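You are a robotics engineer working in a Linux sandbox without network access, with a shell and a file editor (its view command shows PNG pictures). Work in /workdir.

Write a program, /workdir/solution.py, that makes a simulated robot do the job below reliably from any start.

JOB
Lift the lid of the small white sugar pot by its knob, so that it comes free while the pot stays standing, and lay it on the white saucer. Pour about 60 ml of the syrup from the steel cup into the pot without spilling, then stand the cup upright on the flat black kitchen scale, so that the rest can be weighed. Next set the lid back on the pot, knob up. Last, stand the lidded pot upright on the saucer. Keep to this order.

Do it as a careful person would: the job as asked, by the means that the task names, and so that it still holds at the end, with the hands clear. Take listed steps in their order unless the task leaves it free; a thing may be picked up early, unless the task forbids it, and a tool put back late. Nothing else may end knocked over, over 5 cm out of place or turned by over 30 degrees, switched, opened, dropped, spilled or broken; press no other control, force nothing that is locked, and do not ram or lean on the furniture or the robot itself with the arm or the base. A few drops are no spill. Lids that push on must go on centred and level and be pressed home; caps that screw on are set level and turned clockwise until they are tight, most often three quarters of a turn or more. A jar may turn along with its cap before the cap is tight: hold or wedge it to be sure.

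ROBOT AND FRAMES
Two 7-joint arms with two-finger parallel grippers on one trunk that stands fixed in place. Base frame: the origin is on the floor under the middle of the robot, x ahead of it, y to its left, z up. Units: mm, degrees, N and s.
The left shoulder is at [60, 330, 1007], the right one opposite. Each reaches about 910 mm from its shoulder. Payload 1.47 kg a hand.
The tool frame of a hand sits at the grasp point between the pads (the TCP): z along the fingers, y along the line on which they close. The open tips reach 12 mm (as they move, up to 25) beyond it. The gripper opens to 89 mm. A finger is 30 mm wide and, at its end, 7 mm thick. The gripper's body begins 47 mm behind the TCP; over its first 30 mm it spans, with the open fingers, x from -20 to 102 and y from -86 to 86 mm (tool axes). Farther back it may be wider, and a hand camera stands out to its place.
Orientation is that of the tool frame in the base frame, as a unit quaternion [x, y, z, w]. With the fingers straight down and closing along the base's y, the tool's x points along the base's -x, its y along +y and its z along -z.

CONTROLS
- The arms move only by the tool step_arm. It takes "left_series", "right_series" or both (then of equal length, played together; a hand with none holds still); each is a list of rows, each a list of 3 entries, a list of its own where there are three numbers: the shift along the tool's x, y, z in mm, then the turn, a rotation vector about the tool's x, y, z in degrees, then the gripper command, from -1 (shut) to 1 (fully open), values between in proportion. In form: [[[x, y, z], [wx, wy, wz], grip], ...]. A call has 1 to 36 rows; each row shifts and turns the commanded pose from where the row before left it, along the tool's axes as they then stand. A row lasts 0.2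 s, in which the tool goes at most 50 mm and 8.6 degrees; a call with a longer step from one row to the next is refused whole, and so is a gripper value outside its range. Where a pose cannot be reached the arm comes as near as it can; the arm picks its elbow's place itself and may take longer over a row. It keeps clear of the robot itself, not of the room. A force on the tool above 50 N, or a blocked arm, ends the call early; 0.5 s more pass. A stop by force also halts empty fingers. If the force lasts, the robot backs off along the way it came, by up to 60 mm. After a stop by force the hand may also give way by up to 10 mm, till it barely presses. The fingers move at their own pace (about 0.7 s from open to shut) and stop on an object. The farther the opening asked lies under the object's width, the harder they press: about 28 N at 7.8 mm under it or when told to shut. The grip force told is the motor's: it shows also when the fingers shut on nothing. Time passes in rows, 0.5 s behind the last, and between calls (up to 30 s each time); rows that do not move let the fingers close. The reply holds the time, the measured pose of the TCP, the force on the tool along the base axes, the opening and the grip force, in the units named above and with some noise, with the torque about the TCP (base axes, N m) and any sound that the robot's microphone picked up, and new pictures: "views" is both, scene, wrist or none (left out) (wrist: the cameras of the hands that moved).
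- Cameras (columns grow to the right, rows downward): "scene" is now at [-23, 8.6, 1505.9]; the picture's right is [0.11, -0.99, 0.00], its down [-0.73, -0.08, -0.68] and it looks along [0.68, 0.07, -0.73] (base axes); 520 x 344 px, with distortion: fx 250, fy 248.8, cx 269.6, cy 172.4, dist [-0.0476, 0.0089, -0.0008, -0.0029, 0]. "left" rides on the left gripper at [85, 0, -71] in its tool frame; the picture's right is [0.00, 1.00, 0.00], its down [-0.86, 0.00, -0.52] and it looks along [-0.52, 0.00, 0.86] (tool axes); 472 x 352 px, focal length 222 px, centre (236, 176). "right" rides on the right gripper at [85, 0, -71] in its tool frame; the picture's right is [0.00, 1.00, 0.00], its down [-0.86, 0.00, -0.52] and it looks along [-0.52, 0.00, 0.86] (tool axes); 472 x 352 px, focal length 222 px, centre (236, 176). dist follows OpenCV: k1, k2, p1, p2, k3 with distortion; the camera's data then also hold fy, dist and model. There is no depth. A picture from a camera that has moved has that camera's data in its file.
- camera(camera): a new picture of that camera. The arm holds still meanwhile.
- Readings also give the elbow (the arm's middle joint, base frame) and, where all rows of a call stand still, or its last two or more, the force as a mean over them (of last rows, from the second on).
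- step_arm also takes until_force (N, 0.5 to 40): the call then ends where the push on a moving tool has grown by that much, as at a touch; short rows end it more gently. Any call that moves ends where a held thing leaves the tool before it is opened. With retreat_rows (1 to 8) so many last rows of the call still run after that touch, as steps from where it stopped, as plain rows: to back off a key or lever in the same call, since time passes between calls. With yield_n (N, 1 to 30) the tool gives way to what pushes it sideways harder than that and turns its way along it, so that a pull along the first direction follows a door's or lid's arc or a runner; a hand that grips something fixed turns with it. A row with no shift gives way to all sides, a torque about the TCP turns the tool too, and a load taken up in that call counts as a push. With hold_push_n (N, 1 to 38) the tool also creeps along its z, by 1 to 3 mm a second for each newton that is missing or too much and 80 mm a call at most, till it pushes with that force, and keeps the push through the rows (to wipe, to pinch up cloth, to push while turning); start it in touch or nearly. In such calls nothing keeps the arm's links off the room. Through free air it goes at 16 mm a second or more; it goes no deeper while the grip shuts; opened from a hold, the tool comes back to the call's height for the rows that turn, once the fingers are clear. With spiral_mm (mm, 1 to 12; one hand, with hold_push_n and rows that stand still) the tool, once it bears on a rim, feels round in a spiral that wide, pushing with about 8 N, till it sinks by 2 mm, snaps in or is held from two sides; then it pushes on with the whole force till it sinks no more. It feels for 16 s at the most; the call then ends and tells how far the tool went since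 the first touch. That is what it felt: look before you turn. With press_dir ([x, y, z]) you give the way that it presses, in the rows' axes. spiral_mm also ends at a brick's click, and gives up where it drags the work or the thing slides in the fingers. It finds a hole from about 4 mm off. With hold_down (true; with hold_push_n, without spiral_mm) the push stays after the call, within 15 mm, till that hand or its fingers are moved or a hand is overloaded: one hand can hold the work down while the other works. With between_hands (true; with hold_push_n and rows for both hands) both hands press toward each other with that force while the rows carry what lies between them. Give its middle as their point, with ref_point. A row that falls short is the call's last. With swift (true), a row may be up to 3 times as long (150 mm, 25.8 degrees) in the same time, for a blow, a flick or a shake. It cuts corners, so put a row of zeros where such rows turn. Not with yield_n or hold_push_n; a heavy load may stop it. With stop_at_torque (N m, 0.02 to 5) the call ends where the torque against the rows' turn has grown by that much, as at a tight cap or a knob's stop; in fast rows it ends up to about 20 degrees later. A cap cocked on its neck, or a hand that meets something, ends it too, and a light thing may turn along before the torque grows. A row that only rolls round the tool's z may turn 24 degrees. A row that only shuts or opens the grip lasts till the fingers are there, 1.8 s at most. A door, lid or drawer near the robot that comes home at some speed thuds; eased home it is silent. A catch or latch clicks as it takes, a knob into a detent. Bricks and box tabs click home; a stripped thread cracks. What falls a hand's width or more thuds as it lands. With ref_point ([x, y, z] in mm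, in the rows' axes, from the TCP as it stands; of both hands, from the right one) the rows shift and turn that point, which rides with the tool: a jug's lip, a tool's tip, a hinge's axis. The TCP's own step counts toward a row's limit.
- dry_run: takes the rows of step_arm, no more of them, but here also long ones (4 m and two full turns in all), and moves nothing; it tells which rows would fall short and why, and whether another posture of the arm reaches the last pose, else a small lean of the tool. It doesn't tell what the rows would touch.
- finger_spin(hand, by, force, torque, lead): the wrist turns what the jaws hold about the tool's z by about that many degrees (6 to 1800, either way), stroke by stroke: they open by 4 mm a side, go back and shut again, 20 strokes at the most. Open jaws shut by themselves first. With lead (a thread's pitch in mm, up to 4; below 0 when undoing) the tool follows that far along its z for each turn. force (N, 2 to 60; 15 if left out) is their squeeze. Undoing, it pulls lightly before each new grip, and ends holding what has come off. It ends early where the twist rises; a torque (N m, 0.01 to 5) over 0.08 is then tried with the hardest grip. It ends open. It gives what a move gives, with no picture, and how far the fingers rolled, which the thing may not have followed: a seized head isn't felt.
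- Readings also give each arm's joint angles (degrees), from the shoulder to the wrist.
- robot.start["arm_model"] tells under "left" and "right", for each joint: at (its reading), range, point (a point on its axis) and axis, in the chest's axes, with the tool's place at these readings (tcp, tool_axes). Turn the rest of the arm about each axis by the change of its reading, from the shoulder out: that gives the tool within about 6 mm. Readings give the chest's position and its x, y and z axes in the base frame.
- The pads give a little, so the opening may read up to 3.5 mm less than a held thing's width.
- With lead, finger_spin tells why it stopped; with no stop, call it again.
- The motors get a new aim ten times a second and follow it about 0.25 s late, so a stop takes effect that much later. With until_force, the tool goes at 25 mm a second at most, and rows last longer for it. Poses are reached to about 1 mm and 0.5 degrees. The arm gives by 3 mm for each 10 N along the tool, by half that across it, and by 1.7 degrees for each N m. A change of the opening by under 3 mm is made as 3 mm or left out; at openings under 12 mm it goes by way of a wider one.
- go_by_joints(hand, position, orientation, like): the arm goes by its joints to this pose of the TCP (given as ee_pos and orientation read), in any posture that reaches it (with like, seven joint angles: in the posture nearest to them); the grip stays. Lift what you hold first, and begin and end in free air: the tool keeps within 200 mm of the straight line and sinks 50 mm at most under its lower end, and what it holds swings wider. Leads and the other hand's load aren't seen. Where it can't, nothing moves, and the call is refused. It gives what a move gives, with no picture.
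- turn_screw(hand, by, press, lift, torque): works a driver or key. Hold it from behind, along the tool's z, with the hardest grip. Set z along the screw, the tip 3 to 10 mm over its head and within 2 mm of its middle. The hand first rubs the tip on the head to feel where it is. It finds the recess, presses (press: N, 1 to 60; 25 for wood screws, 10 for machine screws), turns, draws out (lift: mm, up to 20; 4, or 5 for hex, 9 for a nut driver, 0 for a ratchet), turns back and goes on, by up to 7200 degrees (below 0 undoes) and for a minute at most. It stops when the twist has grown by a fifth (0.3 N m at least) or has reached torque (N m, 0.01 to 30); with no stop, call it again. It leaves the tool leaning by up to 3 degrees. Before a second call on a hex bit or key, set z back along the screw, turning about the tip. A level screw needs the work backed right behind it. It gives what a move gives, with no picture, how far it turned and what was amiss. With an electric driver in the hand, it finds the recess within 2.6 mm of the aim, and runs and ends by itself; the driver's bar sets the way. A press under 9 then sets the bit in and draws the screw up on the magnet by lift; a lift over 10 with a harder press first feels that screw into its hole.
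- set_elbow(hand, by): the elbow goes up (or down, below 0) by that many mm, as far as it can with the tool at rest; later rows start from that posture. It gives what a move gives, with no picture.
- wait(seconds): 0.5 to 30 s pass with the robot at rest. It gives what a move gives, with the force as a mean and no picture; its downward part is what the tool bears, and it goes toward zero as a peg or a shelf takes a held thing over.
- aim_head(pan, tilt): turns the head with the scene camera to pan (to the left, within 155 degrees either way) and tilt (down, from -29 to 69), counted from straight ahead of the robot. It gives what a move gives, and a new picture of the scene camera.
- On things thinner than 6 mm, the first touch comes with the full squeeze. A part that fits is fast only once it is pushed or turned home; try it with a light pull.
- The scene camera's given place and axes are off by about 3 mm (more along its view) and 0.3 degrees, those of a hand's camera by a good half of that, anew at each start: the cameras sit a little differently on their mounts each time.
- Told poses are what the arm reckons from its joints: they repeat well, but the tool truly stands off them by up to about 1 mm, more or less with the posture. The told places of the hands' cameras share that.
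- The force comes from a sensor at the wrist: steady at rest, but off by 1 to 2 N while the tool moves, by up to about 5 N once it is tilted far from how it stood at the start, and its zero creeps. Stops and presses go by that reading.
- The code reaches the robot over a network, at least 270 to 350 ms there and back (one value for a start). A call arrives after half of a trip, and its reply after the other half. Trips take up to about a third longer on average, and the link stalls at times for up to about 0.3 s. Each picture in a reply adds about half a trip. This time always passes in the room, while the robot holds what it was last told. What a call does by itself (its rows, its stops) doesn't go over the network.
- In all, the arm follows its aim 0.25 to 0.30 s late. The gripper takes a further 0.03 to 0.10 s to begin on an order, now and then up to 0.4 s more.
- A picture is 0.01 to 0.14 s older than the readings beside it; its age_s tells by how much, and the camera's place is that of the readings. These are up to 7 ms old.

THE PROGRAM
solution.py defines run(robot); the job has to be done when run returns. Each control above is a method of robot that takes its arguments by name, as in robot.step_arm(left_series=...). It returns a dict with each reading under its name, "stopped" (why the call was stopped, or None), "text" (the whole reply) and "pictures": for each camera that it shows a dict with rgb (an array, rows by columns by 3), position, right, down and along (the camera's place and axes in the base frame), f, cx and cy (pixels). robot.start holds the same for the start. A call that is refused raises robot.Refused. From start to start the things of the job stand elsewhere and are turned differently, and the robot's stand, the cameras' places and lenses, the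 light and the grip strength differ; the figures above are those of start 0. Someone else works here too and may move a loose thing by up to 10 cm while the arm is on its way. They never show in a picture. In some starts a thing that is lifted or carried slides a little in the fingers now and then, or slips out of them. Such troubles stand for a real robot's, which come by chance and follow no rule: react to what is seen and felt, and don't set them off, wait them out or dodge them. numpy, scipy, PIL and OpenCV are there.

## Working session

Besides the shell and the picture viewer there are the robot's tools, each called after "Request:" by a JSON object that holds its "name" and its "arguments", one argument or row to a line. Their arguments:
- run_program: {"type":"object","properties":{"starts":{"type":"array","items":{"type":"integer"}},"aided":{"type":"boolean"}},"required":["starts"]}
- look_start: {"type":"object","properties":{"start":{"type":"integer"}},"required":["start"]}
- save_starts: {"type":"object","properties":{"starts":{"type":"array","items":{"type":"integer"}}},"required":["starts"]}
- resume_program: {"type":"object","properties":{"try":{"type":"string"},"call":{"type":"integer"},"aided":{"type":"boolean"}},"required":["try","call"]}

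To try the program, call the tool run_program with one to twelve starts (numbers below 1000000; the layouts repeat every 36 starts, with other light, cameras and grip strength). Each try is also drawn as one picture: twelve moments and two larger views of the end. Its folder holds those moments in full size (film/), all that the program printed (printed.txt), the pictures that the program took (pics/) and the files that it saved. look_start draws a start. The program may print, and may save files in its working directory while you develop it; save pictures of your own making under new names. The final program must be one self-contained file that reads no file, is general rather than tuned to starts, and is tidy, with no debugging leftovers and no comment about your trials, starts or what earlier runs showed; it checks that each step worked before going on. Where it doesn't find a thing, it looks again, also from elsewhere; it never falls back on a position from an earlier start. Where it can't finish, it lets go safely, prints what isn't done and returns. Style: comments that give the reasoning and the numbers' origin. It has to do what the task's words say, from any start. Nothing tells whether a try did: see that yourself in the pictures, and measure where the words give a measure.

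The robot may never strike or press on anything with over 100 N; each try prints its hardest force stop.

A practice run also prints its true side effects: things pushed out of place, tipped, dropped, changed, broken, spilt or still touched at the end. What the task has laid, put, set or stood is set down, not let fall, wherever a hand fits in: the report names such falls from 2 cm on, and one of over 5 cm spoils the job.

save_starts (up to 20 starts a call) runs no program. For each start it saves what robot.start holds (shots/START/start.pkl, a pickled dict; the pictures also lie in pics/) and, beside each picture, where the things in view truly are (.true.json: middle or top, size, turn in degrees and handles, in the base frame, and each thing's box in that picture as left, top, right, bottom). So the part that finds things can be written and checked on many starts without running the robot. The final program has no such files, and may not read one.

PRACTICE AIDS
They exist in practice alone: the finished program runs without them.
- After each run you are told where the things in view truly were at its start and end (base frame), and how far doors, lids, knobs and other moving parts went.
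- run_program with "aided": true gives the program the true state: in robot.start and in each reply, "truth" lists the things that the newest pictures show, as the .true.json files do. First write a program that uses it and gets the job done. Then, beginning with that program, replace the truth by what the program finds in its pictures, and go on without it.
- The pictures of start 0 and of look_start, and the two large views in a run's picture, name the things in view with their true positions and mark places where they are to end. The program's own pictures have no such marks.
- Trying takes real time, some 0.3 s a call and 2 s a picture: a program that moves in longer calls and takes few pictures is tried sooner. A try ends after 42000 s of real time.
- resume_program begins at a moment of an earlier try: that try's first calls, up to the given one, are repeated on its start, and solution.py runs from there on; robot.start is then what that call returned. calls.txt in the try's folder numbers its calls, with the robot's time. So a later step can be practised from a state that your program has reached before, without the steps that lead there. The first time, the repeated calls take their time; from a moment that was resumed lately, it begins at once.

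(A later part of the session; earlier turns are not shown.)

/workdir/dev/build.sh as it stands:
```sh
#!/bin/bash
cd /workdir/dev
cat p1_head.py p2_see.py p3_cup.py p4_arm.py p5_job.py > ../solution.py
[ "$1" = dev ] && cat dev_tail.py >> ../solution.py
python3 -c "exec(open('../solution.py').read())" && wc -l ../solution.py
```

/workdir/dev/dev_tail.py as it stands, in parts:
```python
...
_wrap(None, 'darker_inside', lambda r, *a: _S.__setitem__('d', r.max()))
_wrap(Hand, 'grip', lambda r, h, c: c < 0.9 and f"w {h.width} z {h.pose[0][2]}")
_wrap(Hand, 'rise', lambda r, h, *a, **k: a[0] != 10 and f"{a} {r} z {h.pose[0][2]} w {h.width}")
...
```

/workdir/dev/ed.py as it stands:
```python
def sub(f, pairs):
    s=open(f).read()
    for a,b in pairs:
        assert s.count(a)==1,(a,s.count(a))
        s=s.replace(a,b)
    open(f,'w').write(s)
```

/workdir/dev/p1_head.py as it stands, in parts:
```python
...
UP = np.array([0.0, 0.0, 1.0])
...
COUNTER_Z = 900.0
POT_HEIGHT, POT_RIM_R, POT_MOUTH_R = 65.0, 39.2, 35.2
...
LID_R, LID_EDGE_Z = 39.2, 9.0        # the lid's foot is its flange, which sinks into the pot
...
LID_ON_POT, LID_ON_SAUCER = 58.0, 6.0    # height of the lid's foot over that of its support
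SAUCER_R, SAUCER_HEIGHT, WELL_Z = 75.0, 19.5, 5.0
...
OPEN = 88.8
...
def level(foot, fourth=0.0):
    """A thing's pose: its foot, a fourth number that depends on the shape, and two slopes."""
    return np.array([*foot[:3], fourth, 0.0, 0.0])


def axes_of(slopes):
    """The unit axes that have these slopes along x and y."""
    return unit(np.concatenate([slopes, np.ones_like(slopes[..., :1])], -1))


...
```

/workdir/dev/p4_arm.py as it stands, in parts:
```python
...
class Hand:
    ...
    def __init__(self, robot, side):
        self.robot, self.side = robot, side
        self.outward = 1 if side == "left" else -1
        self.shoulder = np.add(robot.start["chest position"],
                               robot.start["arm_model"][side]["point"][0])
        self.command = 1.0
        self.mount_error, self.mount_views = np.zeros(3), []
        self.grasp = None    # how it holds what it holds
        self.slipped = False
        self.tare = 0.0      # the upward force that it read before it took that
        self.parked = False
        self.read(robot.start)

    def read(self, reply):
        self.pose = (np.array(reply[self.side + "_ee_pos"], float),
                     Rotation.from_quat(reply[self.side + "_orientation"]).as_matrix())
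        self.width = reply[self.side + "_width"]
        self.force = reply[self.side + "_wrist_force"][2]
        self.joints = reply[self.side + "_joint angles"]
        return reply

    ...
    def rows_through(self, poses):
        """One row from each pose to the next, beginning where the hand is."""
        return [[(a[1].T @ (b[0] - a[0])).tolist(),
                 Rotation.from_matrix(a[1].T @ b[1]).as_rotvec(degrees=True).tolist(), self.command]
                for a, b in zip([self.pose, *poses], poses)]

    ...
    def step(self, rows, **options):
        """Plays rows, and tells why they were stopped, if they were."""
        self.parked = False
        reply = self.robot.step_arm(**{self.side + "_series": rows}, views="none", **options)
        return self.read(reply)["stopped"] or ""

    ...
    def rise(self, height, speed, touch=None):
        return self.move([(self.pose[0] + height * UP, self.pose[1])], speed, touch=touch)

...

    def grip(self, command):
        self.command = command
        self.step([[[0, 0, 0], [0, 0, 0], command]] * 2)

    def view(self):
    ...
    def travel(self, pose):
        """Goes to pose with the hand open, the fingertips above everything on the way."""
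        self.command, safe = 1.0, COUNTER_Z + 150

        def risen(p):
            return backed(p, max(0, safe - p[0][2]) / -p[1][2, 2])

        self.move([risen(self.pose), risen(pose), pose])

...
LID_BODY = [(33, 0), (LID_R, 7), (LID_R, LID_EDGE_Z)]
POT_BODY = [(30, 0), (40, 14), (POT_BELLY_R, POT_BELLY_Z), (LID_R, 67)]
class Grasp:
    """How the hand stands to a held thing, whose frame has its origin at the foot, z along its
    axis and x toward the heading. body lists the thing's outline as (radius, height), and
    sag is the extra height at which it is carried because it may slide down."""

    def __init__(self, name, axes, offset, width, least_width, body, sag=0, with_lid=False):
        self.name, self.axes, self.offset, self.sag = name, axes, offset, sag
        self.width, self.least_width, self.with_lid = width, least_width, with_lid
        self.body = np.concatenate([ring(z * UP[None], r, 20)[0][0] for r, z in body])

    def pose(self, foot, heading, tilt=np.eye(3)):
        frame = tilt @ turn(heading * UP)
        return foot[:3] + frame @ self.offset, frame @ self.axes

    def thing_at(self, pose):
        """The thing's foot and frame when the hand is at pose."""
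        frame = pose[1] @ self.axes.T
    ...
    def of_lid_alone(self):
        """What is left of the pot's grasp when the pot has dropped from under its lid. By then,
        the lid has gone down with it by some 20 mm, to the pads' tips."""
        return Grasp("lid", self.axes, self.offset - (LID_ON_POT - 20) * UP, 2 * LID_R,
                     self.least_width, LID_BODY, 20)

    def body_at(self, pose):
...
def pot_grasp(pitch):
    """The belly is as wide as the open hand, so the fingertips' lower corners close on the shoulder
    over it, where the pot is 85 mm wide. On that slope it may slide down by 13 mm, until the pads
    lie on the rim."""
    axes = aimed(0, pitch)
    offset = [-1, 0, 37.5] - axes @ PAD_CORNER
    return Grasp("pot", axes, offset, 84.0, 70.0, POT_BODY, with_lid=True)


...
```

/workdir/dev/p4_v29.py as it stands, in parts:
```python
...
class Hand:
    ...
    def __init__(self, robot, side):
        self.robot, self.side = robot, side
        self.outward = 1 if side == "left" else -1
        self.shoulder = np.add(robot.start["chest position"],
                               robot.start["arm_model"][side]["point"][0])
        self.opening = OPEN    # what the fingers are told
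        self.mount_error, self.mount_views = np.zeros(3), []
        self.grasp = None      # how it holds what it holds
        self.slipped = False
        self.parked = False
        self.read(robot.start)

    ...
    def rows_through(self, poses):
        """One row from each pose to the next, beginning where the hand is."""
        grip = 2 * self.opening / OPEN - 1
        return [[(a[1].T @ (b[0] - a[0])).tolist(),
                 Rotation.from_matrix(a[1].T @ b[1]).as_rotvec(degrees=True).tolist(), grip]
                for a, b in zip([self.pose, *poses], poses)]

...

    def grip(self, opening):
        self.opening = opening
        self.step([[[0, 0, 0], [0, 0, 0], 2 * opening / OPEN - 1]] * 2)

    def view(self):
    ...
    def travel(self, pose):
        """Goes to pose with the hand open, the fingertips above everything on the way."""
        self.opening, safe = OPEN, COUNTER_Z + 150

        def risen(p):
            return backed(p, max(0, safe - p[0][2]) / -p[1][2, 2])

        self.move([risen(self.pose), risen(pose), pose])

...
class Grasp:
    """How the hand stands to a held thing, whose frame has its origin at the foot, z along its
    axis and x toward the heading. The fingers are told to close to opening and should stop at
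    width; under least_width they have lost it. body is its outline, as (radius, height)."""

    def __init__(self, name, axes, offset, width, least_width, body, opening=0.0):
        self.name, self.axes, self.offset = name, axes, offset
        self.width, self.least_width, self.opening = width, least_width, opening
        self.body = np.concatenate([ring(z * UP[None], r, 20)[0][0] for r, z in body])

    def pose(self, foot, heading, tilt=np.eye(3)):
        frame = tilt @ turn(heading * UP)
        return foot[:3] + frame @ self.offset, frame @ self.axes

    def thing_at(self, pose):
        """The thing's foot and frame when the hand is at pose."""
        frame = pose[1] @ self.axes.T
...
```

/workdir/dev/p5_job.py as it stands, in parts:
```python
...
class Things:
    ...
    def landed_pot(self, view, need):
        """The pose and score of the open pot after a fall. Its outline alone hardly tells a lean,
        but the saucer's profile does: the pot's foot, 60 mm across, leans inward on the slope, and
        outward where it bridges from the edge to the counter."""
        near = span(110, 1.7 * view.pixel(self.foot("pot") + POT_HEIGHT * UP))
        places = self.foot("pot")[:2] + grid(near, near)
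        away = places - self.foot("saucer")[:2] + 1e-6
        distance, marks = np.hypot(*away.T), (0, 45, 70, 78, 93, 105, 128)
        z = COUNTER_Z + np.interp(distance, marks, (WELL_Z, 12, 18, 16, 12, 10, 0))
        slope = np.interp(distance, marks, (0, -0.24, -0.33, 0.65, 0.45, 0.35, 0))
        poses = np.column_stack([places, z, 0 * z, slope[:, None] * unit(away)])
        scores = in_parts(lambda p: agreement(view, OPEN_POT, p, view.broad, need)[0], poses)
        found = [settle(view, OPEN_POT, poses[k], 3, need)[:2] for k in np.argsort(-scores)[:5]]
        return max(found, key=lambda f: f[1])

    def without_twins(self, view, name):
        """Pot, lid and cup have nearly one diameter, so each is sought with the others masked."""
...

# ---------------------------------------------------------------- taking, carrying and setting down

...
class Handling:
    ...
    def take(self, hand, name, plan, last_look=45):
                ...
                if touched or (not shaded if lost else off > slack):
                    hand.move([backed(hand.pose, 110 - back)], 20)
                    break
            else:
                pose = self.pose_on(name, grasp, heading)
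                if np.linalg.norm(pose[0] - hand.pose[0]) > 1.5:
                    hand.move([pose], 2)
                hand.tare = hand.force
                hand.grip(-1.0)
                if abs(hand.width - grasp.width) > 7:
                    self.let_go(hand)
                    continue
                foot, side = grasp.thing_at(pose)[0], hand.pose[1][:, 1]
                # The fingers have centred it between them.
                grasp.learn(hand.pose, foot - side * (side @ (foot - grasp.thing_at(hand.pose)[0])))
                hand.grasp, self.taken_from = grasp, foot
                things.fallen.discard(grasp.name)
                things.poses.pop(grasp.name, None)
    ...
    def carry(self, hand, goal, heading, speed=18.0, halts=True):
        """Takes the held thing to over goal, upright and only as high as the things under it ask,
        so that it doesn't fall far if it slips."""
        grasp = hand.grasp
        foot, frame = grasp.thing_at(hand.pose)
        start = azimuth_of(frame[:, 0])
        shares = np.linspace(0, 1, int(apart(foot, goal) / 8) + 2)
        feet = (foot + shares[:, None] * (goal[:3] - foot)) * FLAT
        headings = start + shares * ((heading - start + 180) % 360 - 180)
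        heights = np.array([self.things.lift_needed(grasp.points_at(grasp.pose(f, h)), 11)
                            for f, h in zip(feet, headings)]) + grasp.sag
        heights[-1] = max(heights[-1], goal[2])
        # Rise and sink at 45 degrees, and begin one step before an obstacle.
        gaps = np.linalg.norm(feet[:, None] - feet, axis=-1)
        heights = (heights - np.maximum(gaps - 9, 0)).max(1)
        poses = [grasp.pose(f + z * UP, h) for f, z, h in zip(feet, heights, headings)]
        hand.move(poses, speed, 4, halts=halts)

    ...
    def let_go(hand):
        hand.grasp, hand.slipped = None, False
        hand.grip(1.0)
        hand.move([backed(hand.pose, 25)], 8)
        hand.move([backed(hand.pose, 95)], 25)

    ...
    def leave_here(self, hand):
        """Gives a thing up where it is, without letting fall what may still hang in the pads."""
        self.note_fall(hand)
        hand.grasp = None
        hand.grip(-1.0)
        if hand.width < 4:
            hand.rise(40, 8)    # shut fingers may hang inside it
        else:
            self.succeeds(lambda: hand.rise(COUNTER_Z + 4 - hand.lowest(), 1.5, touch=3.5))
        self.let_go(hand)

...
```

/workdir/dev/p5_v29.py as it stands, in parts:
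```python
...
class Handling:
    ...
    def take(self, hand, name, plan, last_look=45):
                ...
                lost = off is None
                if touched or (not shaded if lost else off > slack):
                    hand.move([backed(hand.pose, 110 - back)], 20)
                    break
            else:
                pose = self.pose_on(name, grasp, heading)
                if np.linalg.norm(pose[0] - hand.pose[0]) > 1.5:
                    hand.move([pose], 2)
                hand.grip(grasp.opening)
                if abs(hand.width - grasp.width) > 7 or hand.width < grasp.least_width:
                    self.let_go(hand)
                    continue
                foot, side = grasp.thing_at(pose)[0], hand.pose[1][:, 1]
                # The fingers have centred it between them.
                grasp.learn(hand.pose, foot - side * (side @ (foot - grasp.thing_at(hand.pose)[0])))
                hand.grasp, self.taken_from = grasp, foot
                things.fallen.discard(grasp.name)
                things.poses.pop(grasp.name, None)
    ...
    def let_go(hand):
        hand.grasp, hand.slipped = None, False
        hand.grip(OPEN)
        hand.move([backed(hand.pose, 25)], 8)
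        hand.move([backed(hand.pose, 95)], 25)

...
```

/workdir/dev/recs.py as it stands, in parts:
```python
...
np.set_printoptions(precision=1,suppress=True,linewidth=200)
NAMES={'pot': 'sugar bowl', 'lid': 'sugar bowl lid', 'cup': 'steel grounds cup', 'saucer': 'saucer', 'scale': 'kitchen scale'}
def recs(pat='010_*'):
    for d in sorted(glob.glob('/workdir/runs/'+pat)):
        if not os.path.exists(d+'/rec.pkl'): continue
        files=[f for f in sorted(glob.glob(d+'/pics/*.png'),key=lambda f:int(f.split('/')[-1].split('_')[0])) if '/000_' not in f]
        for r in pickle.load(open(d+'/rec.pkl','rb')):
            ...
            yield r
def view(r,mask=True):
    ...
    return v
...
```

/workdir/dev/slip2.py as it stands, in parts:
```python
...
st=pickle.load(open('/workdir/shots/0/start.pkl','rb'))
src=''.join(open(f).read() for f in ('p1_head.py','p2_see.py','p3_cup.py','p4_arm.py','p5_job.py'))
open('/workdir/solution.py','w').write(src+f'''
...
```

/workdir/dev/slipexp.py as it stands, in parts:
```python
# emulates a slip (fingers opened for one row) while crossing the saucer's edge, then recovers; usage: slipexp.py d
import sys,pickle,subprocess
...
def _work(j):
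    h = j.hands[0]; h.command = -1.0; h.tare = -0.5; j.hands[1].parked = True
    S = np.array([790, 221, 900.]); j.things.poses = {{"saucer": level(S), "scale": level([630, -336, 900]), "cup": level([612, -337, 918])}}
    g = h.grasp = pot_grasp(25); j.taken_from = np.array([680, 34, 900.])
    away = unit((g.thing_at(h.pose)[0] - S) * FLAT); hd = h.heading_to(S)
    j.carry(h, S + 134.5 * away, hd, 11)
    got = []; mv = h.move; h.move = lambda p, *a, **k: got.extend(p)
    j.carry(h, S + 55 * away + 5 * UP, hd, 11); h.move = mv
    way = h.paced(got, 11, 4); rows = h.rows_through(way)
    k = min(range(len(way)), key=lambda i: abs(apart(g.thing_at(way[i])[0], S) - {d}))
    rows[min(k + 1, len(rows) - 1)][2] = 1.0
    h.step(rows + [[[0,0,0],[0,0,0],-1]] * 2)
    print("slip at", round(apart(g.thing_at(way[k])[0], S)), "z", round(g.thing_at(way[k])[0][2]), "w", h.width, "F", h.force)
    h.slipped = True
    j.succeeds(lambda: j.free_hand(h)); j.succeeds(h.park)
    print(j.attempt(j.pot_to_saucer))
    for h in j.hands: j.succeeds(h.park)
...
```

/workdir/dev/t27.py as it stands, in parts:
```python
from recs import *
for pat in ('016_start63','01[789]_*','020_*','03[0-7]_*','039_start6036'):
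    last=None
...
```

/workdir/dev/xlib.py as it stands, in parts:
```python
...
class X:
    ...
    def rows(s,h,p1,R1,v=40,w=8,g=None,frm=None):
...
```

```bash
cd /workdir/dev && python3 - <<'E'
from ed import sub
sub('p5_job.py',[
('''        """The pose and score of the open pot after a fall. Its outline alone hardly tells a lean,
        but the saucer's profile does: the pot's foot, 60 mm across, leans inward on the slope, and
        outward where it bridges from the edge to the counter."""
''','''        """The pose and score of the open pot after a fall. Its outline alone hardly tells a lean,
        but its distance from the saucer's middle does. On the inner slope it leans inward; from
        45 mm on, its weight tips the saucer's edge down to the counter; from 90 mm on, its foot,
        60 mm across, bridges from that edge to the counter."""
'''),
('''        distance, marks = np.hypot(*away.T), (0, 45, 70, 78, 93, 105, 128)
        z = COUNTER_Z + np.interp(distance, marks, (WELL_Z, 12, 18, 16, 12, 10, 0))
        slope = np.interp(distance, marks, (0, -0.24, -0.33, 0.65, 0.45, 0.35, 0))
''','''        distance, marks = np.hypot(*away.T), (0, 42, 48, 87, 92, 105, 128)
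        z = COUNTER_Z + np.interp(distance, marks, (WELL_Z, 11, 6, 1.5, 11, 10, 0))
        slope = np.interp(distance, marks, (0, -0.22, 0.2, 0.07, 0.45, 0.35, 0))
'''),
])
E
cat > t28.py <<'E'
from recs import *
from multiprocessing import Pool
src=open('p5_job.py').read(); exec(src[:src.index('# ---------------------------------------------------------------- taking')])
New=Things
src=open('p5_v28.py').read(); exec(src[:src.index('# ---------------------------------------------------------------- taking')])
Old=Things
R=[r for pat in ('016_start63','01[789]_*','020_*','034_*','039_start6036') for r in recs(pat) if r['open'] and not r['held'] and 'sugar bowl' in r['truth'] and 'pot' in r['poses'] and 2<r['truth']['sugar bowl']['tilt']<40]
def one(r):
    t=r['truth']['sugar bowl']; v=view(r); out=f"{r['run']} {r['pic']} tilt {t['tilt']} eye {np.linalg.norm(v.eye-t['centre']):.0f}"
    for C in (Old,New):
        th=C(); th.poses=dict(r['poses']); th.poses['pot']=level([*t['centre'][:2],900])+[8,5,0,0,0,0]
        p,s=th.landed_pot(th.without_twins(v,'pot'),.35)
        c=p[:3]+32.5*axes_of(p[4:]); out+=f" | sc {s:.2f} err {c-t['centre']} lean {np.degrees(np.arctan(np.hypot(*p[4:]))):.0f}"
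    return out
with Pool(4) as P: print('\n'.join(P.map(one,R[::2])))
E
time python3 t28.py
```

```text
016_start63 37 tilt 25 eye 255 | sc 0.80 err [ 0.4 -0.8  0.7] lean 25 | sc 0.81 err [ 0.4 -1.  -0.4] lean 24
016_start63 39 tilt 25 eye 255 | sc 0.80 err [0.3 0.2 1.3] lean 28 | sc 0.79 err [ 0.3 -0.5 -0.4] lean 24
016_start63 41 tilt 25 eye 225 | sc 0.63 err [1.  1.3 0.7] lean 24 | sc 0.63 err [ 0.9  2.1 -0.4] lean 24
016_start63 43 tilt 25 eye 256 | sc 0.04 err [-41.2 -44.4  -8.5] lean 0 | sc 0.04 err [-41.2 -44.4  -8.5] lean 0
016_start63 45 tilt 25 eye 208 | sc 0.14 err [ 10.1 -79.5  -8.5] lean 0 | sc 0.14 err [ 10.1 -79.5  -8.5] lean 0
017_start63 3 tilt 10 eye 256 | sc 0.68 err [-1.5 -7.7  5.4] lean 29 | sc 0.73 err [-1.5  1.9 -2.3] lean 6
017_start63 5 tilt 10 eye 272 | sc 0.78 err [-1.5 -4.2  5.9] lean 31 | sc 0.76 err [-1.   2.3 -2.5] lean 6
017_start63 7 tilt 10 eye 205 | sc 0.31 err [ 24.2 -73.1  -4.5] lean 0 | sc 0.31 err [ 24.2 -73.1  -4.5] lean 0
017_start63 9 tilt 10 eye 277 | sc 0.47 err [ -0.2 -83.3  -4.5] lean 0 | sc 0.47 err [ -0.2 -83.3  -4.5] lean 0
017_start63 11 tilt 10 eye 235 | sc 0.59 err [-8.3  2.   6.2] lean 33 | sc 0.79 err [ 0.5 -0.9 -2. ] lean 7
017_start63 13 tilt 10 eye 260 | sc 0.60 err [-6.1 -0.1  6.2] lean 33 | sc 0.64 err [-0.8 -0.5  0.5] lean 14
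017_start63 15 tilt 10 eye 166 | sc 0.44 err [0.7 5.2 9.1] lean 24 | sc 0.67 err [ 1.1 -1.2 -1.3] lean 9
018_start63 2 tilt 24 eye 255 | sc 0.82 err [-1.4 -0.8  1. ] lean 26 | sc 0.79 err [-1.7 -1.3 -0.4] lean 24
018_start63 4 tilt 24 eye 246 | sc 0.84 err [ 0.3 -2.9  0.5] lean 23 | sc 0.85 err [ 0.2 -2.8 -0.3] lean 23
018_start63 6 tilt 24 eye 248 | sc 0.83 err [ 0.5 -1.6  1.2] lean 27 | sc 0.84 err [ 0.6 -2.3 -0.6] lean 23
018_start63 8 tilt 24 eye 247 | sc 0.87 err [ 0.6 -1.3  1.2] lean 27 | sc 0.86 err [ 0.9 -1.8 -0.6] lean 23
018_start63 10 tilt 24 eye 237 | sc 0.83 err [-1.7 -0.2  1.1] lean 27 | sc 0.79 err [-2.  -0.9 -0.4] lean 24
018_start63 12 tilt 24 eye 255 | sc 0.85 err [-1.6 -0.3  1. ] lean 26 | sc 0.83 err [-2.  -1.1 -0.4] lean 24
018_start63 14 tilt 24 eye 227 | sc 0.43 err [  7.  -33.4  -8.5] lean 0 | sc 0.43 err [  7.  -33.4  -8.5] lean 0
018_start63 16 tilt 24 eye 239 | sc 0.47 err [-2.6  2.5  1.3] lean 28 | sc 0.47 err [-1.2 -1.1 -0.7] lean 23
018_start63 23 tilt 22 eye 209 | sc 0.75 err [-0.8  1.   1.7] lean 24 | sc 0.76 err [-0.8  0.6  0.7] lean 23
018_start63 25 tilt 22 eye 246 | sc 0.87 err [ 0.7 -2.5  1.1] lean 22 | sc 0.88 err [ 0.8 -1.9  0.7] lean 23
018_start63 27 tilt 22 eye 239 | sc 0.84 err [-1.2 -0.5  1.5] lean 24 | sc 0.85 err [-1.4 -0.7  0.7] lean 23
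018_start63 29 tilt 22 eye 243 | sc 0.79 err [-1.3 -0.5  1.5] lean 24 | sc 0.81 err [-1.3 -0.6  0.7] lean 23
018_start63 31 tilt 22 eye 248 | sc 0.85 err [ 0.9 -2.7  1. ] lean 21 | sc 0.86 err [ 0.9 -2.6  0.7] lean 21
018_start63 33 tilt 22 eye 248 | sc 0.85 err [ 0.9 -2.3  1.2] lean 22 | sc 0.86 err [ 1.  -2.2  0.7] lean 22
018_start63 35 tilt 22 eye 247 | sc 0.84 err [ 0.9 -2.3  1.2] lean 22 | sc 0.84 err [ 0.9 -2.2  0.7] lean 22
018_start63 37 tilt 22 eye 248 | sc 0.85 err [ 0.4 -2.3  1.2] lean 22 | sc 0.85 err [ 0.5 -2.1  0.7] lean 22
018_start63 39 tilt 22 eye 248 | sc 0.86 err [ 0.7 -2.6  1.2] lean 22 | sc 0.87 err [ 0.7 -2.6  0.7] lean 22
018_start63 41 tilt 22 eye 249 | sc 0.83 err [ 0.7 -2.4  1.1] lean 22 | sc 0.84 err [ 0.6 -2.4  0.7] lean 22
018_start63 43 tilt 22 eye 249 | sc 0.85 err [ 0.9 -2.2  1.3] lean 22 | sc 0.85 err [ 1.  -2.2  0.7] lean 22
018_start63 45 tilt 22 eye 249 | sc 0.87 err [ 0.7 -2.3  1.2] lean 22 | sc 0.87 err [ 0.9 -1.4  0.7] lean 24
018_start63 47 tilt 22 eye 248 | sc 0.85 err [ 0.8 -2.   1.3] lean 22 | sc 0.86 err [ 0.9 -1.7  0.7] lean 23
019_start63 2 tilt 24 eye 256 | sc 0.84 err [-1.4 -0.6  1. ] lean 26 | sc 0.81 err [-1.8 -1.4 -0.4] lean 24
019_start63 4 tilt 24 eye 254 | sc 0.75 err [-2.6 -1.   0.3] lean 23 | sc 0.74 err [-2.7 -0.3 -0.3] lean 23
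019_start63 6 tilt 24 eye 183 | sc 0.74 err [-1.5  0.5  1.7] lean 30 | sc 0.70 err [ 0.2  1.7 -1.2] lean 21
019_start63 8 tilt 22 eye 256 | sc 0.82 err [-1.4 -0.3  0.6] lean 24 | sc 0.84 err [-1.6 -0.8 -0.4] lean 24
019_start63 10 tilt 22 eye 248 | sc 0.87 err [ 0.4 -1.8  0.5] lean 23 | sc 0.88 err [ 0.6 -1.3 -0.4] lean 24
019_start63 12 tilt 22 eye 148 | sc 0.62 err [-5.4 -6.  -0.2] lean 20 | sc 0.63 err [-3.4 -1.9 -0.3] lean 23
019_start63 14 tilt 22 eye 182 | sc 0.69 err [-1.1  0.3  0.5] lean 24 | sc 0.70 err [-1.2  0.1 -0.6] lean 24
020_start63 2 tilt 24 eye 256 | sc 0.83 err [-1.5 -0.6  1. ] lean 26 | sc 0.79 err [-2.  -1.4 -0.4] lean 24
020_start63 4 tilt 24 eye 255 | sc 0.75 err [-2.5 -0.6  0.5] lean 23 | sc 0.75 err [-2.8  0.2 -0.7] lean 23
020_start63 6 tilt 24 eye 183 | sc 0.70 err [-1.   1.1  1.7] lean 30 | sc 0.70 err [ 0.6  2.  -1.1] lean 22
020_start63 8 tilt 24 eye 249 | sc 0.87 err [-1.2  0.4  1. ] lean 26 | sc 0.85 err [-1.5 -0.7 -0.3] lean 23
020_start63 10 tilt 24 eye 149 | sc 0.62 err [-6.1 -5.9  0.3] lean 23 | sc 0.64 err [-5.3 -5.6 -0.3] lean 22
020_start63 12 tilt 24 eye 182 | sc 0.74 err [-1.   0.7  1.7] lean 30 | sc 0.70 err [-1.5 -1.1 -1. ] lean 22
034_start84 19 tilt 4 eye 258 | sc 0.68 err [-1.5 -4.  14.3] lean 15 | sc 0.94 err [ 0.6 -1.2  0.9] lean 6
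034_start84 21 tilt 4 eye 258 | sc 0.72 err [-0.3 -3.  13.6] lean 18 | sc 0.90 err [-0.8 -3.6  0.7] lean 5
034_start84 23 tilt 4 eye 256 | sc 0.76 err [-1.5 -2.8 13.6] lean 18 | sc 0.83 err [ 0.2 -0.8  0.5] lean 5
034_start84 25 tilt 4 eye 155 | sc 0.49 err [-4.2 -1.2 14. ] lean 16 | sc 0.77 err [ 0.8 -0.7  0.8] lean 6
034_start84 27 tilt 12 eye 266 | sc 0.52 err [-13.5 -13.6   2.9] lean 20 | sc 0.78 err [-0.6 -0.9 -2.1] lean 9
034_start84 29 tilt 12 eye 156 | sc 0.39 err [4.6 8.1 8.1] lean 24 | sc 0.63 err [-0.5 -0.6 -1.7] lean 10
034_start84 32 tilt 12 eye 246 | sc 0.77 err [-1.4 -1.1  5.2] lean 33 | sc 0.83 err [ 0.5 -1.1 -2.4] lean 9
034_start84 34 tilt 12 eye 148 | sc 0.51 err [2.2 4.5 6.7] lean 29 | sc 0.77 err [ 0.3  0.2 -2. ] lean 10
034_start84 36 tilt 12 eye 183 | sc 0.63 err [2.1 0.8 5.2] lean 32 | sc 0.79 err [ 0.6 -1.  -2.1] lean 9
034_start84 38 tilt 3 eye 259 | sc 0.69 err [ 3.4  4.2 15. ] lean 10 | sc 0.83 err [0.7 0.6 0.9] lean 6
034_start84 40 tilt 3 eye 191 | sc 0.49 err [ 0.5 -3.2 12.5] lean 22 | sc 0.68 err [0.4 0.  0.3] lean 5
034_start84 42 tilt 3 eye 191 | sc 0.53 err [ 1.  -2.  11.8] lean 25 | sc 0.67 err [0.8 0.3 0.7] lean 5
034_start84 44 tilt 8 eye 266 | sc 0.67 err [ -3.7 -14.9  12.8] lean 9 | sc 0.86 err [-0.2 -2.4  2.9] lean 4
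034_start84 46 tilt 8 eye 185 | sc 0.63 err [5.1 0.7 8.2] lean 15 | sc 0.64 err [6.1 3.2 4.8] lean 5
034_start84 48 tilt 8 eye 252 | sc 0.76 err [0.8 0.3 9.2] lean 16 | sc 0.76 err [ 1.  -0.4  2.6] lean 6
034_start84 50 tilt 8 eye 153 | sc 0.44 err [ -6.3 -11.5  11.8] lean 18 | sc 0.58 err [ 2.1 -1.7  2.7] lean 5
039_start6036 50 tilt 11 eye 256 | sc 0.63 err [-1.2  1.6  9.6] lean 17 | sc 0.66 err [-2.1  1.  -0.2] lean 11
039_start6036 52 tilt 11 eye 258 | sc 0.64 err [-1.3  2.3  9.5] lean 17 | sc 0.72 err [-2.1  0.9 -0.4] lean 11
039_start6036 54 tilt 11 eye 158 | sc 0.36 err [-9.5 -4.5 10.5] lean 18 | sc 0.62 err [-1.1  1.8  0.1] lean 11
039_start6036 56 tilt 6 eye 278 | sc 0.64 err [-0.3  0.3 14.9] lean 1 | sc 0.71 err [-0.8  1.8  1.1] lean 8
039_start6036 58 tilt 6 eye 257 | sc 0.57 err [ 2.3 -3.  14.5] lean 5 | sc 0.77 err [-0.5  1.7  0.9] lean 8
039_start6036 60 tilt 6 eye 200 | sc 0.23 err [ 42.6 -58.   -2.5] lean 0 | sc 0.23 err [ 42.6 -58.   -2.5] lean 0
039_start6036 62 tilt 6 eye 277 | sc 0.22 err [ 28.5 -42.8   5.8] lean 20 | sc 0.28 err [ 33.4 -24.8   3.3] lean 16
039_start6036 67 tilt 6 eye 246 | sc 0.40 err [-1.2 -4.2 14.1] lean 9 | sc 0.63 err [-1.3  1.1  0.6] lean 7
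039_start6036 69 tilt 6 eye 262 | sc 0.59 err [-0.7 -3.7 14.4] lean 7 | sc 0.78 err [-1.1  2.3  0.9] lean 8
039_start6036 71 tilt 6 eye 206 | sc 0.25 err [ 22.  -44.7   5.3] lean 18 | sc 0.25 err [ 22.  -44.7   5.3] lean 18
real	0m34.908s
user	1m2.819s
sys	0m4.097s
```

```bash
cd /workdir/dev && python3 slip2.py 70 11 0
```

```text
(no output)
```

Request:
{"name": "resume_program", "arguments": {
  "try": "027_start228",
  "call": 120,
  "aided": true
}}

```text
start 228: the program ran to its end; ended at 235 s after 2 calls; force stops 0; side effects: sugar bowl lid is still touched; picture: runs/040_start228/film.png
truly, at the start (base frame, mm): sugar bowl lid middle [680.0, 34.0, 976.0], turned 0.0 degrees; saucer middle [790.0, 221.0, 910.0], turned -61.0 degrees; steel grounds cup middle [846.0, -97.0, 943.0], turned -1.0 degrees; sugar bowl middle [680.0, 34.0, 932.0], turned 0.0 degrees; kitchen scale pan top [612.0, -336.0, 918.0], turned 90.0 degrees
truly, at the end (base frame, mm): sugar bowl lid middle [737.0, 132.0, 976.0], turned 30.0 degrees; saucer middle [796.0, 228.0, 910.0], turned -68.0 degrees; steel grounds cup middle [611.0, -337.0, 961.0], turned -24.0 degrees; sugar bowl middle [737.0, 131.0, 932.0], turned 28.0 degrees; kitchen scale pan top [612.0, -336.0, 918.0], turned 90.0 degrees; paper cup middle [950.0, 234.0, 956.0], turned 0.0 degrees; paper cup middle [980.0, 364.0, 956.0], turned 40.0 degrees; top near back drawers near drawer middle [692.0, -98.0, 778.0], slid to 0.0 (shut 0.0, open 475.0); kitchen scale middle [630.0, -336.0, 909.0], turned 90.0 degrees; kitchen scale tare button middle [716.0, -281.0, 919.0], slid to -0.0 (shut 0.0, open 2.0); second near back drawers near drawer middle [692.0, -98.0, 635.0],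 slid to 0.0 (shut 0.0, open 475.0)
truly, parts that move: top near back drawers near drawer slides from 0 (shut) to 475 (open) mm: 0 at the start, 0 to 0 on the way, 0 at the end; kitchen scale tare button slides from 0 (shut) to 2 (open) mm: -0 at the start, -0 to -0 on the way, -0 at the end; second near back drawers near drawer slides from 0 (shut) to 475 (open) mm: 0 at the start, 0 to 0 on the way, 0 at the end
231.1 [ -71.4569077  -122.72177382   35.94314457] 85.3 27.8
13 234.3 stopped in row 10 (left hand): the held thing left the tool; the commanded pose is now the measured one hand at 86 z 940 w 70.8 F [-0.7, -0.6, 0.1] 1.1
[('sugar bowl', 104, 932.0, 'tilt', 0), ('sugar bowl lid', 104, 976.0, 'tilt', 0), ('saucer', 9, 910.0, 'tilt', 0)]
```

```bash
cd /workdir/dev && python3 slip2.py 70 11 2.5
```

```text
(no output)
```

Request:
{"name": "resume_program", "arguments": {
  "try": "027_start228",
  "call": 120,
  "aided": true
}}

```text
start 228: the program ran to its end; ended at 235 s after 2 calls; force stops 0; side effects: sugar bowl lid is still touched; picture: runs/041_start228/film.png
truly, at the start (base frame, mm): sugar bowl lid middle [680.0, 34.0, 976.0], turned 0.0 degrees; saucer middle [790.0, 221.0, 910.0], turned -61.0 degrees; steel grounds cup middle [846.0, -97.0, 943.0], turned -1.0 degrees; sugar bowl middle [680.0, 34.0, 932.0], turned 0.0 degrees; kitchen scale pan top [612.0, -336.0, 918.0], turned 90.0 degrees
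truly, at the end (base frame, mm): sugar bowl lid middle [730.0, 115.0, 976.0], turned 13.0 degrees; saucer middle [790.0, 221.0, 910.0], turned -61.0 degrees; steel grounds cup middle [611.0, -337.0, 961.0], turned -24.0 degrees; sugar bowl middle [730.0, 114.0, 933.0], turned 16.0 degrees; kitchen scale pan top [612.0, -336.0, 918.0], turned 90.0 degrees; paper cup middle [950.0, 234.0, 956.0], turned 0.0 degrees; top near back drawers near drawer middle [692.0, -98.0, 778.0], slid to 0.0 (shut 0.0, open 475.0); kitchen scale tare button middle [716.0, -281.0, 919.0], slid to -0.0 (shut 0.0, open 2.0); second near back drawers near drawer middle [692.0, -98.0, 635.0], slid to 0.0 (shut 0.0, open 475.0); kitchen scale middle [630.0, -336.0, 909.0], turned 90.0 degrees
truly, parts that move: top near back drawers near drawer slides from 0 (shut) to 475 (open) mm: 0 at the start, 0 to 0 on the way, 0 at the end; kitchen scale tare button slides from 0 (shut) to 2 (open) mm: -0 at the start, -0 to -0 on the way, -0 at the end; second near back drawers near drawer slides from 0 (shut) to 475 (open) mm: 0 at the start, 0 to 0 on the way, 0 at the end
231.1 [ -71.4569077  -122.72177382   35.94314457] 85.3 27.8
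13 234.7 stopped in row 7 (left hand): the force on the tool changed by as much as was asked; the commanded pose now lies on the row's line, as far along as the tool got hand at 118 z 933 w 84.8 F [-0.5, 0.1, -0.6] 0.1
[('sugar bowl', 123, 932.0, 'tilt', 0), ('sugar bowl lid', 121, 976.0, 'tilt', 0), ('saucer', 0, 910.0, 'tilt', 0)]
```

```bash
cd /workdir/dev && python3 - <<'E'
from ed import sub
sub('p4_arm.py',[
("        self.command = 1.0\n        self.mount_error", "        self.opening = OPEN    # what the fingers are told\n        self.mount_error"),
("        self.grasp = None    # how it holds what it holds\n", "        self.grasp = None      # how it holds what it holds\n"),
("        self.tare = 0.0      # the upward", "        self.tare = 0.0        # the upward"),
('''        return [[(a[1].T @ (b[0] - a[0])).tolist(),
                 Rotation.from_matrix(a[1].T @ b[1]).as_rotvec(degrees=True).tolist(), self.command]
''','''        grip = 2 * self.opening / OPEN - 1
        return [[(a[1].T @ (b[0] - a[0])).tolist(),
                 Rotation.from_matrix(a[1].T @ b[1]).as_rotvec(degrees=True).tolist(), grip]
'''),
('''    def grip(self, command):
        self.command = command
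        self.step([[[0, 0, 0], [0, 0, 0], command]] * 2)
''','''    def grip(self, opening):
        self.opening = opening
        self.step([[[0, 0, 0], [0, 0, 0], 2 * opening / OPEN - 1]] * 2)
'''),
("self.command, safe = 1.0, COUNTER_Z + 150", "self.opening, safe = OPEN, COUNTER_Z + 150"),
('''    axis and x toward the heading. body lists the thing's outline as (radius, height), and
    sag is the extra height at which it is carried because it may slide down."""

    def __init__(self, name, axes, offset, width, least_width, body, sag=0, with_lid=False):
        self.name, self.axes, self.offset, self.sag = name, axes, offset, sag
        self.width, self.least_width, self.with_lid = width, least_width, with_lid
''','''    axis and x toward the heading. The fingers are told to close to opening and should stop at
    width; under least_width they have lost it. body is its outline, as (radius, height)."""

    def __init__(self, name, axes, offset, width, least_width, body, opening=0.0, with_lid=False):
        self.name, self.axes, self.offset, self.with_lid = name, axes, offset, with_lid
        self.width, self.least_width, self.opening = width, least_width, opening
'''),
('''        the lid has gone down with it by some 20 mm, to the pads' tips."""
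        return Grasp("lid", self.axes, self.offset - (LID_ON_POT - 20) * UP, 2 * LID_R,
                     self.least_width, LID_BODY, 20)
''','''        the lid has gone down with it by some 20 mm, to the pads' tips, and it may hang askew."""
        return Grasp("lid", self.axes, self.offset - (LID_ON_POT - 20) * UP, 2 * LID_R,
                     self.least_width, [(LID_R, -20), *LID_BODY], self.opening)
'''),
('''    lie on the rim."""
''','''    lie on the rim. 8 mm under the rim's width gives the full squeeze; closing any farther, the
    fingers would catch the knob of a pot that has slipped."""
'''),
('''84.0, 70.0, POT_BODY, with_lid=True)''','''84.0, 73.0, POT_BODY, 2 * POT_RIM_R - 8, with_lid=True)'''),
])
sub('p5_job.py',[
('''                hand.grip(-1.0)
                if abs(''','''                hand.grip(grasp.opening)
                if abs('''),
("for f, h in zip(feet, headings)]) + grasp.sag", "for f, h in zip(feet, headings)])"),
("        hand.grip(1.0)\n", "        hand.grip(OPEN)\n"),
('''        hand.grasp = None
        hand.grip(-1.0)
        if hand.width < 4:
            hand.rise(40, 8)    # shut fingers may hang inside it
        else:
''','''        hand.grasp = None
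        hand.grip(hand.opening)    # a stop may have halted the fingers
        if hand.width < 4:
            hand.rise(40, 8)       # shut fingers may hang inside it
        elif hand.width > hand.opening + 2:
'''),
])
sub('dev_tail.py',[("lambda r, h, c: c < 0.9 and", "lambda r, h, c: c < 88 and")])
E
grep -n "command\|sag" p4_arm.py p5_job.py; sed -n '/def lower/,/def let_go/p' p5_job.py
```

```text
    def lower(self, hand, goal, heading, under=5):
        """Carries the held thing over goal and lowers it until it touches, to at most under mm
        below it. Tells how high over goal that is, or None without a touch."""
        self.carry(hand, goal, heading, 10)
        if not hand.move([hand.grasp.pose(goal - under * UP, heading)], 1.5, touch=3.5):
            return None
        return hand.grasp.thing_at(hand.pose)[0][2] - goal[2]

    @staticmethod
    def let_go(hand):
```

```bash
cd /workdir/dev && python3 - <<'E'
from ed import sub
sub('p4_arm.py',[
('''    width; under least_width they have lost it. body is its outline, as (radius, height)."""

    def __init__(self, name, axes, offset, width, least_width, body, opening=0.0, with_lid=False):
        self.name, self.axes, self.offset, self.with_lid = name, axes, offset, with_lid
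        self.width, self.least_width, self.opening = width, least_width, opening
''','''    width; under least_width they have lost it. body is its outline, as (radius, height), and sag
    the extra height at which it is carried because it may hang lower than thought."""

    def __init__(self, name, axes, offset, width, least_width, body,
                 opening=0.0, sag=0.0, with_lid=False):
        self.name, self.axes, self.offset, self.sag = name, axes, offset, sag
        self.width, self.least_width, self.opening = width, least_width, opening
        self.with_lid = with_lid
'''),
(''', to the pads' tips, and it may hang askew."""''', ''', to the pads' tips."""'''),
("[(LID_R, -20), *LID_BODY], self.opening)", "LID_BODY, self.opening, sag=20)"),
])
sub('p5_job.py',[
("for f, h in zip(feet, headings)])\n        heights[-1]", "for f, h in zip(feet, headings)]) + grasp.sag\n        heights[-1]"),
])
s=open('slipexp.py').read()
s=s.replace("h.command = -1.0;","h.opening = 70.4;").replace("h.step(rows + [[[0,0,0],[0,0,0],-1]] * 2)","h.step(rows[:k + 4] + [[[0,0,0],[0,0,0],rows[0][2]]] * 2)")
open('slipexp.py','w').write(s)
E
python3 slipexp.py 87; tail -22 ../solution.py | head -5
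```

```text
def _hinit(s, robot, side):
    robot.start.setdefault("arm_model", {'left': {'at': [55.55, -28.58, -18.81, 89.25, -10.07, 117.62, -145.84], 'range': [[-175.0, 175.0], [-116.0, 118.0], [-175.0, 175.0], [-3.0, 181.0], [-175.0, 175.0], [-95.0, 178.0], [-175.0, 175.0]], 'point': [[60.0, 330.0, 0.0], [60.0, 330.0, 0.0], [-19.3, 445.6, 257.3], [19.4, 419.2, 281.1], [248.5, 279.7, 507.7], [248.5, 279.7, 507.7], [311.5, 237.0, 410.8]], 'axis': [[0.0, 0.0, -1.0], [0.8246, 0.5657, 0.0], [0.2706, -0.3944, -0.8782], [0.6204, 0.769, -0.1542], [-0.7325, 0.4978, -0.4643], [0.5618, 0.8273, 0.0006], [-0.001, 0.0, 1.0]], 'slides': [False, False, False, False, False, False, False], 'tcp': [311.6, 237.0, 261.0], 'tool_axes': [[-1.0, 0.0004, -0.001], [0.0004, 1.0, 0.0], [0.001, 0.0, -1.0]]}, 'right': {'at': [56.08, -15.39, -17.47, 93.42, -4.65, 101.3, -141.7], 'range': [[-175.0, 175.0], [-116.0, 118.0], [-175.0, 175.0], [-3.0, 181.0], [-175.0, 175.0], [-95.0, 178.0], [-175.0, 175.0]], 'point': [[60.0, -330.0, 0.0], [60.0, -330.0, 0.0], [16.6, -394.5, 282.5], [56.6, -363.3, 295.8], [312.3, -169.4, 438.4], [312.3, -169.4, 438.4], [371.9, -122.3, 341.3]], 'axis': [[0.0, 0.0, 1.0], [-0.8298, 0.5581, 0.0], [-0.1481, -0.2202, 0.9641], [-0.63, 0.7725, 0.0797], [0.7698, 0.6077, 0.1952], [-0.6196, 0.7849, 0.0001], [-0.0007, -0.0004, -1.0]], 'slides': [False, False, False, False, False, False, False], 'tcp': [371.8, -122.4, 191.5], 'tool_axes': [[-1.0, 0.0002, 0.0007], [0.0002, 1.0, -0.0004], [-0.0007, -0.0004, -1.0]]}}); _hi(s, robot, side)
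    s.mount_error = np.array([-1.2, -0.5, 1.3]); s.mount_views = [0] * 4
Hand.__init__ = _hinit
def _work(j):
```

Request:
{"name": "resume_program", "arguments": {
  "try": "023_start84",
  "call": 125,
  "aided": true
}}

```text
start 84: the program ran to its end; ended at 434 s after 100 calls; force stops 0; side effects: none; picture: runs/042_start84/film.png
truly, at the start (base frame, mm): sugar bowl lid middle [680.0, 34.0, 976.0], turned 0.0 degrees; saucer middle [790.0, 221.0, 910.0], turned -61.0 degrees; steel grounds cup middle [846.0, -97.0, 943.0], turned -1.0 degrees; sugar bowl middle [680.0, 34.0, 932.0], turned 0.0 degrees; kitchen scale pan top [612.0, -336.0, 918.0], turned 90.0 degrees
truly, at the end (base frame, mm): sugar bowl lid middle [791.0, 221.0, 982.0], turned 77.0 degrees; saucer middle [791.0, 221.0, 910.0], turned -61.0 degrees; steel grounds cup middle [612.0, -337.0, 961.0], turned -18.0 degrees; sugar bowl middle [792.0, 221.0, 939.0], turned 44.0 degrees; kitchen scale pan top [612.0, -336.0, 918.0], turned 90.0 degrees; kitchen scale middle [630.0, -336.0, 909.0], turned 90.0 degrees
truly, parts that move: top near back drawers near drawer slides from 0 (shut) to 475 (open) mm: 0 at the start, 0 to 0 on the way, 0 at the end; kitchen scale tare button slides from 0 (shut) to 2 (open) mm: -0 at the start, -0 to -0 on the way, -0 at the end; second near back drawers near drawer slides from 0 (shut) to 475 (open) mm: 0 at the start, 0 to 0 on the way, 0 at the end
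slip at 86 z 932 w 72.0 F 3.7
307s c28 p5 MOVED lid [744.0, 162.0, 979.0] [720.0, 43.0, 918.0] tilt 0
341s c46 p9 MOVED pot [748.0, 164.0, 936.0] [709.0, -57.0, 932.0] tilt 0
341s c46 p9 MOVED saucer [786.0, 215.0, 922.0] [791.0, 221.0, 910.0] tilt 0
True
```

```bash
cd /workdir/dev && python3 slipexp.py 96
```

```text
(no output)
```

Request:
{"name": "resume_program", "arguments": {
  "try": "023_start84",
  "call": 125,
  "aided": true
}}

```text
start 84: the program ran to its end; ended at 418 s after 92 calls; force stops 0; side effects: none; picture: runs/043_start84/film.png
truly, at the start (base frame, mm): sugar bowl lid middle [680.0, 34.0, 976.0], turned 0.0 degrees; saucer middle [790.0, 221.0, 910.0], turned -61.0 degrees; steel grounds cup middle [846.0, -97.0, 943.0], turned -1.0 degrees; sugar bowl middle [680.0, 34.0, 932.0], turned 0.0 degrees; kitchen scale pan top [612.0, -336.0, 918.0], turned 90.0 degrees
truly, at the end (base frame, mm): sugar bowl lid middle [792.0, 222.0, 982.0], turned 66.0 degrees; saucer middle [792.0, 222.0, 910.0], turned -62.0 degrees; steel grounds cup middle [612.0, -337.0, 961.0], turned -18.0 degrees; sugar bowl middle [792.0, 223.0, 939.0], turned 25.0 degrees; kitchen scale pan top [612.0, -336.0, 918.0], turned 90.0 degrees; kitchen scale middle [630.0, -336.0, 909.0], turned 90.0 degrees
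truly, parts that move: top near back drawers near drawer slides from 0 (shut) to 475 (open) mm: 0 at the start, 0 to 0 on the way, 0 at the end; kitchen scale tare button slides from 0 (shut) to 2 (open) mm: -0 at the start, -0 to -0 on the way, -0 at the end; second near back drawers near drawer slides from 0 (shut) to 475 (open) mm: 0 at the start, 0 to 0 on the way, 0 at the end
slip at 96 z 932 w 70.8 F 0.5
313s c30 p6 MOVED lid [736.0, 142.0, 984.0] [691.0, -36.0, 918.0] tilt 0
342s c47 p10 MOVED pot [747.0, 144.0, 934.0] [733.0, 86.0, 932.0] tilt 0
342s c47 p10 MOVED saucer [789.0, 216.0, 922.0] [792.0, 222.0, 910.0] tilt 0
True
```

```bash
cd /workdir/dev && python3 slipexp.py 72
```

```text
(no output)
```

Request:
{"name": "resume_program", "arguments": {
  "try": "023_start84",
  "call": 125,
  "aided": true
}}

```text
start 84: the program ran to its end; ended at 324 s after 31 calls; force stops 0; side effects: none; picture: runs/044_start84/film.png
truly, at the start (base frame, mm): sugar bowl lid middle [680.0, 34.0, 976.0], turned 0.0 degrees; saucer middle [790.0, 221.0, 910.0], turned -61.0 degrees; steel grounds cup middle [846.0, -97.0, 943.0], turned -1.0 degrees; sugar bowl middle [680.0, 34.0, 932.0], turned 0.0 degrees; kitchen scale pan top [612.0, -336.0, 918.0], turned 90.0 degrees
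truly, at the end (base frame, mm): sugar bowl lid middle [792.0, 223.0, 982.0], turned 27.0 degrees; saucer middle [792.0, 223.0, 910.0], turned -62.0 degrees; steel grounds cup middle [612.0, -337.0, 961.0], turned -18.0 degrees; sugar bowl middle [792.0, 223.0, 939.0], turned 26.0 degrees; kitchen scale pan top [612.0, -336.0, 918.0], turned 90.0 degrees; kitchen scale middle [630.0, -336.0, 909.0], turned 90.0 degrees
truly, parts that move: top near back drawers near drawer slides from 0 (shut) to 475 (open) mm: 0 at the start, 0 to 0 on the way, 0 at the end; kitchen scale tare button slides from 0 (shut) to 2 (open) mm: -0 at the start, -0 to -0 on the way, -0 at the end; second near back drawers near drawer slides from 0 (shut) to 475 (open) mm: 0 at the start, 0 to 0 on the way, 0 at the end
slip at 68 z 932 w 72.0 F 4.2
263s c6 p0 TROUBLE the left arm fell short
299s c20 p4 MOVED saucer [789.0, 217.0, 922.0] [792.0, 223.0, 910.0] tilt 0
True
```

```bash
cd /workdir/dev && cp p4_arm.py p4_v30.py && cp p5_job.py p5_v30.py && ls ../runs | tail -4 && head -20 ../runs/044_start84/dev.log | cut -c1-170 && python3 slipexp.py 55
```

```text
041_start228
042_start84
043_start84
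044_start84
slip at 68 z 932 w 72.0 F 4.2
259s c4 p0 grip w 72.0 z 992.6
263s c6 p0 TROUBLE the left arm fell short
Trouble: the left arm fell short
272s c11 p1 spot pot off 7.5 [750.  163.8 911.9   0. ][ 8.3 -1.4] sc 0.77 seen 9.00 T[758, 164, 895]t9 err 8.0
275s c13 p2 spot pot off 4.6 [759.1 169.2 904.9   0. ][-1.7 -9.5] sc 0.70 seen 9.00 T[758, 164, 895]t9 err 5.3
286s c15 p3 spot pot off 0.5 [764.6 167.5 906.2   0. ][-6. -8.] sc 0.67 seen 9.00 T[758, 164, 895]t9 err 7.4
295s c16 p3 grip w 84.4 z 960.3
296s c17 p3 take left pot w 84.4 gf 24.6 pitch 26 spare 76 q [17.2, 33.8, -1.4, 78.6, -13.7, 44.1, 9.4] mount [-1.2 -0.5  1.3]
299s c20 p4 MOVED saucer [789.0, 217.0, 922.0] [792.0, 223.0, 910.0] tilt 0
299s c20 p4 find_held_lid shift [-6.2  0.8 -1.6] sc 0.77 foot [759.  167.3 987. ] w [84.4] T[759, 168, 987]t1
299s c20 p4 spot saucer off 3.0 [792.5 222.6 900.    0. ] sc 0.97 seen 0.56 T[792, 223, 900]t0 err 0.6
306s c24 p5 spot saucer off 0.6 [791.9 222.5 900.    0. ] sc 0.98 seen 0.53 T[792, 223, 900]t0 err 0.5
306s c24 p5 find_held_lid shift [ 0.  -0.1 -0.2] sc 0.71 foot [773.4 225.9 989.7] w [84.4] T[773, 226, 990]t0
314s c26 p5 lower pot over 1.1 dxy [-0.5 -0.7] F [0.5, -0.5, -2.2] w 84.4
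320s c30 p6 spot saucer off 0.8 [792.7 222.3 900.    0. ] sc 0.96 seen 1.00 T[792, 223, 900]t0 err 1.0
320s c30 p6 spot pot off 0.4 [792.2 222.4 905.1   0. ] sc 0.92 seen 1.00 T[792, 223, 906]t0 err 0.6
True
```

Request:
{"name": "resume_program", "arguments": {
  "try": "023_start84",
  "call": 125,
  "aided": true
}}

```text
start 84: the program ran to its end; ended at 474 s after 109 calls; force stops 0; side effects: none; picture: runs/045_start84/film.png
truly, at the start (base frame, mm): sugar bowl lid middle [680.0, 34.0, 976.0], turned 0.0 degrees; saucer middle [790.0, 221.0, 910.0], turned -61.0 degrees; steel grounds cup middle [846.0, -97.0, 943.0], turned -1.0 degrees; sugar bowl middle [680.0, 34.0, 932.0], turned 0.0 degrees; kitchen scale pan top [612.0, -336.0, 918.0], turned 90.0 degrees
truly, at the end (base frame, mm): sugar bowl lid middle [791.0, 222.0, 982.0], turned -46.0 degrees; saucer middle [791.0, 222.0, 910.0], turned -62.0 degrees; steel grounds cup middle [612.0, -337.0, 961.0], turned -18.0 degrees; sugar bowl middle [792.0, 222.0, 939.0], turned 23.0 degrees; kitchen scale pan top [612.0, -336.0, 918.0], turned 90.0 degrees; kitchen scale middle [630.0, -336.0, 909.0], turned 90.0 degrees
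truly, parts that move: top near back drawers near drawer slides from 0 (shut) to 475 (open) mm: 0 at the start, 0 to 0 on the way, 0 at the end; kitchen scale tare button slides from 0 (shut) to 2 (open) mm: -0 at the start, -0 to -0 on the way, -0 at the end; second near back drawers near drawer slides from 0 (shut) to 475 (open) mm: 0 at the start, 0 to 0 on the way, 0 at the end
slip at 55 z 932 w 71.2 F 0.2
298s c21 p4 TROUBLE the left arm fell short
303s c22 p4 TROUBLE the left arm fell short
327s c31 p5 MOVED lid [763.0, 157.0, 986.0] [737.0, 43.0, 918.0] tilt 0
379s c54 p10 MOVED pot [758.0, 158.0, 936.0] [704.0, -51.0, 932.0] tilt 0
379s c54 p10 MOVED saucer [788.0, 215.0, 922.0] [791.0, 222.0, 910.0] tilt 0
True
```

```bash
cd /workdir/dev && python3 slipexp.py 108
```

```text
(no output)
```

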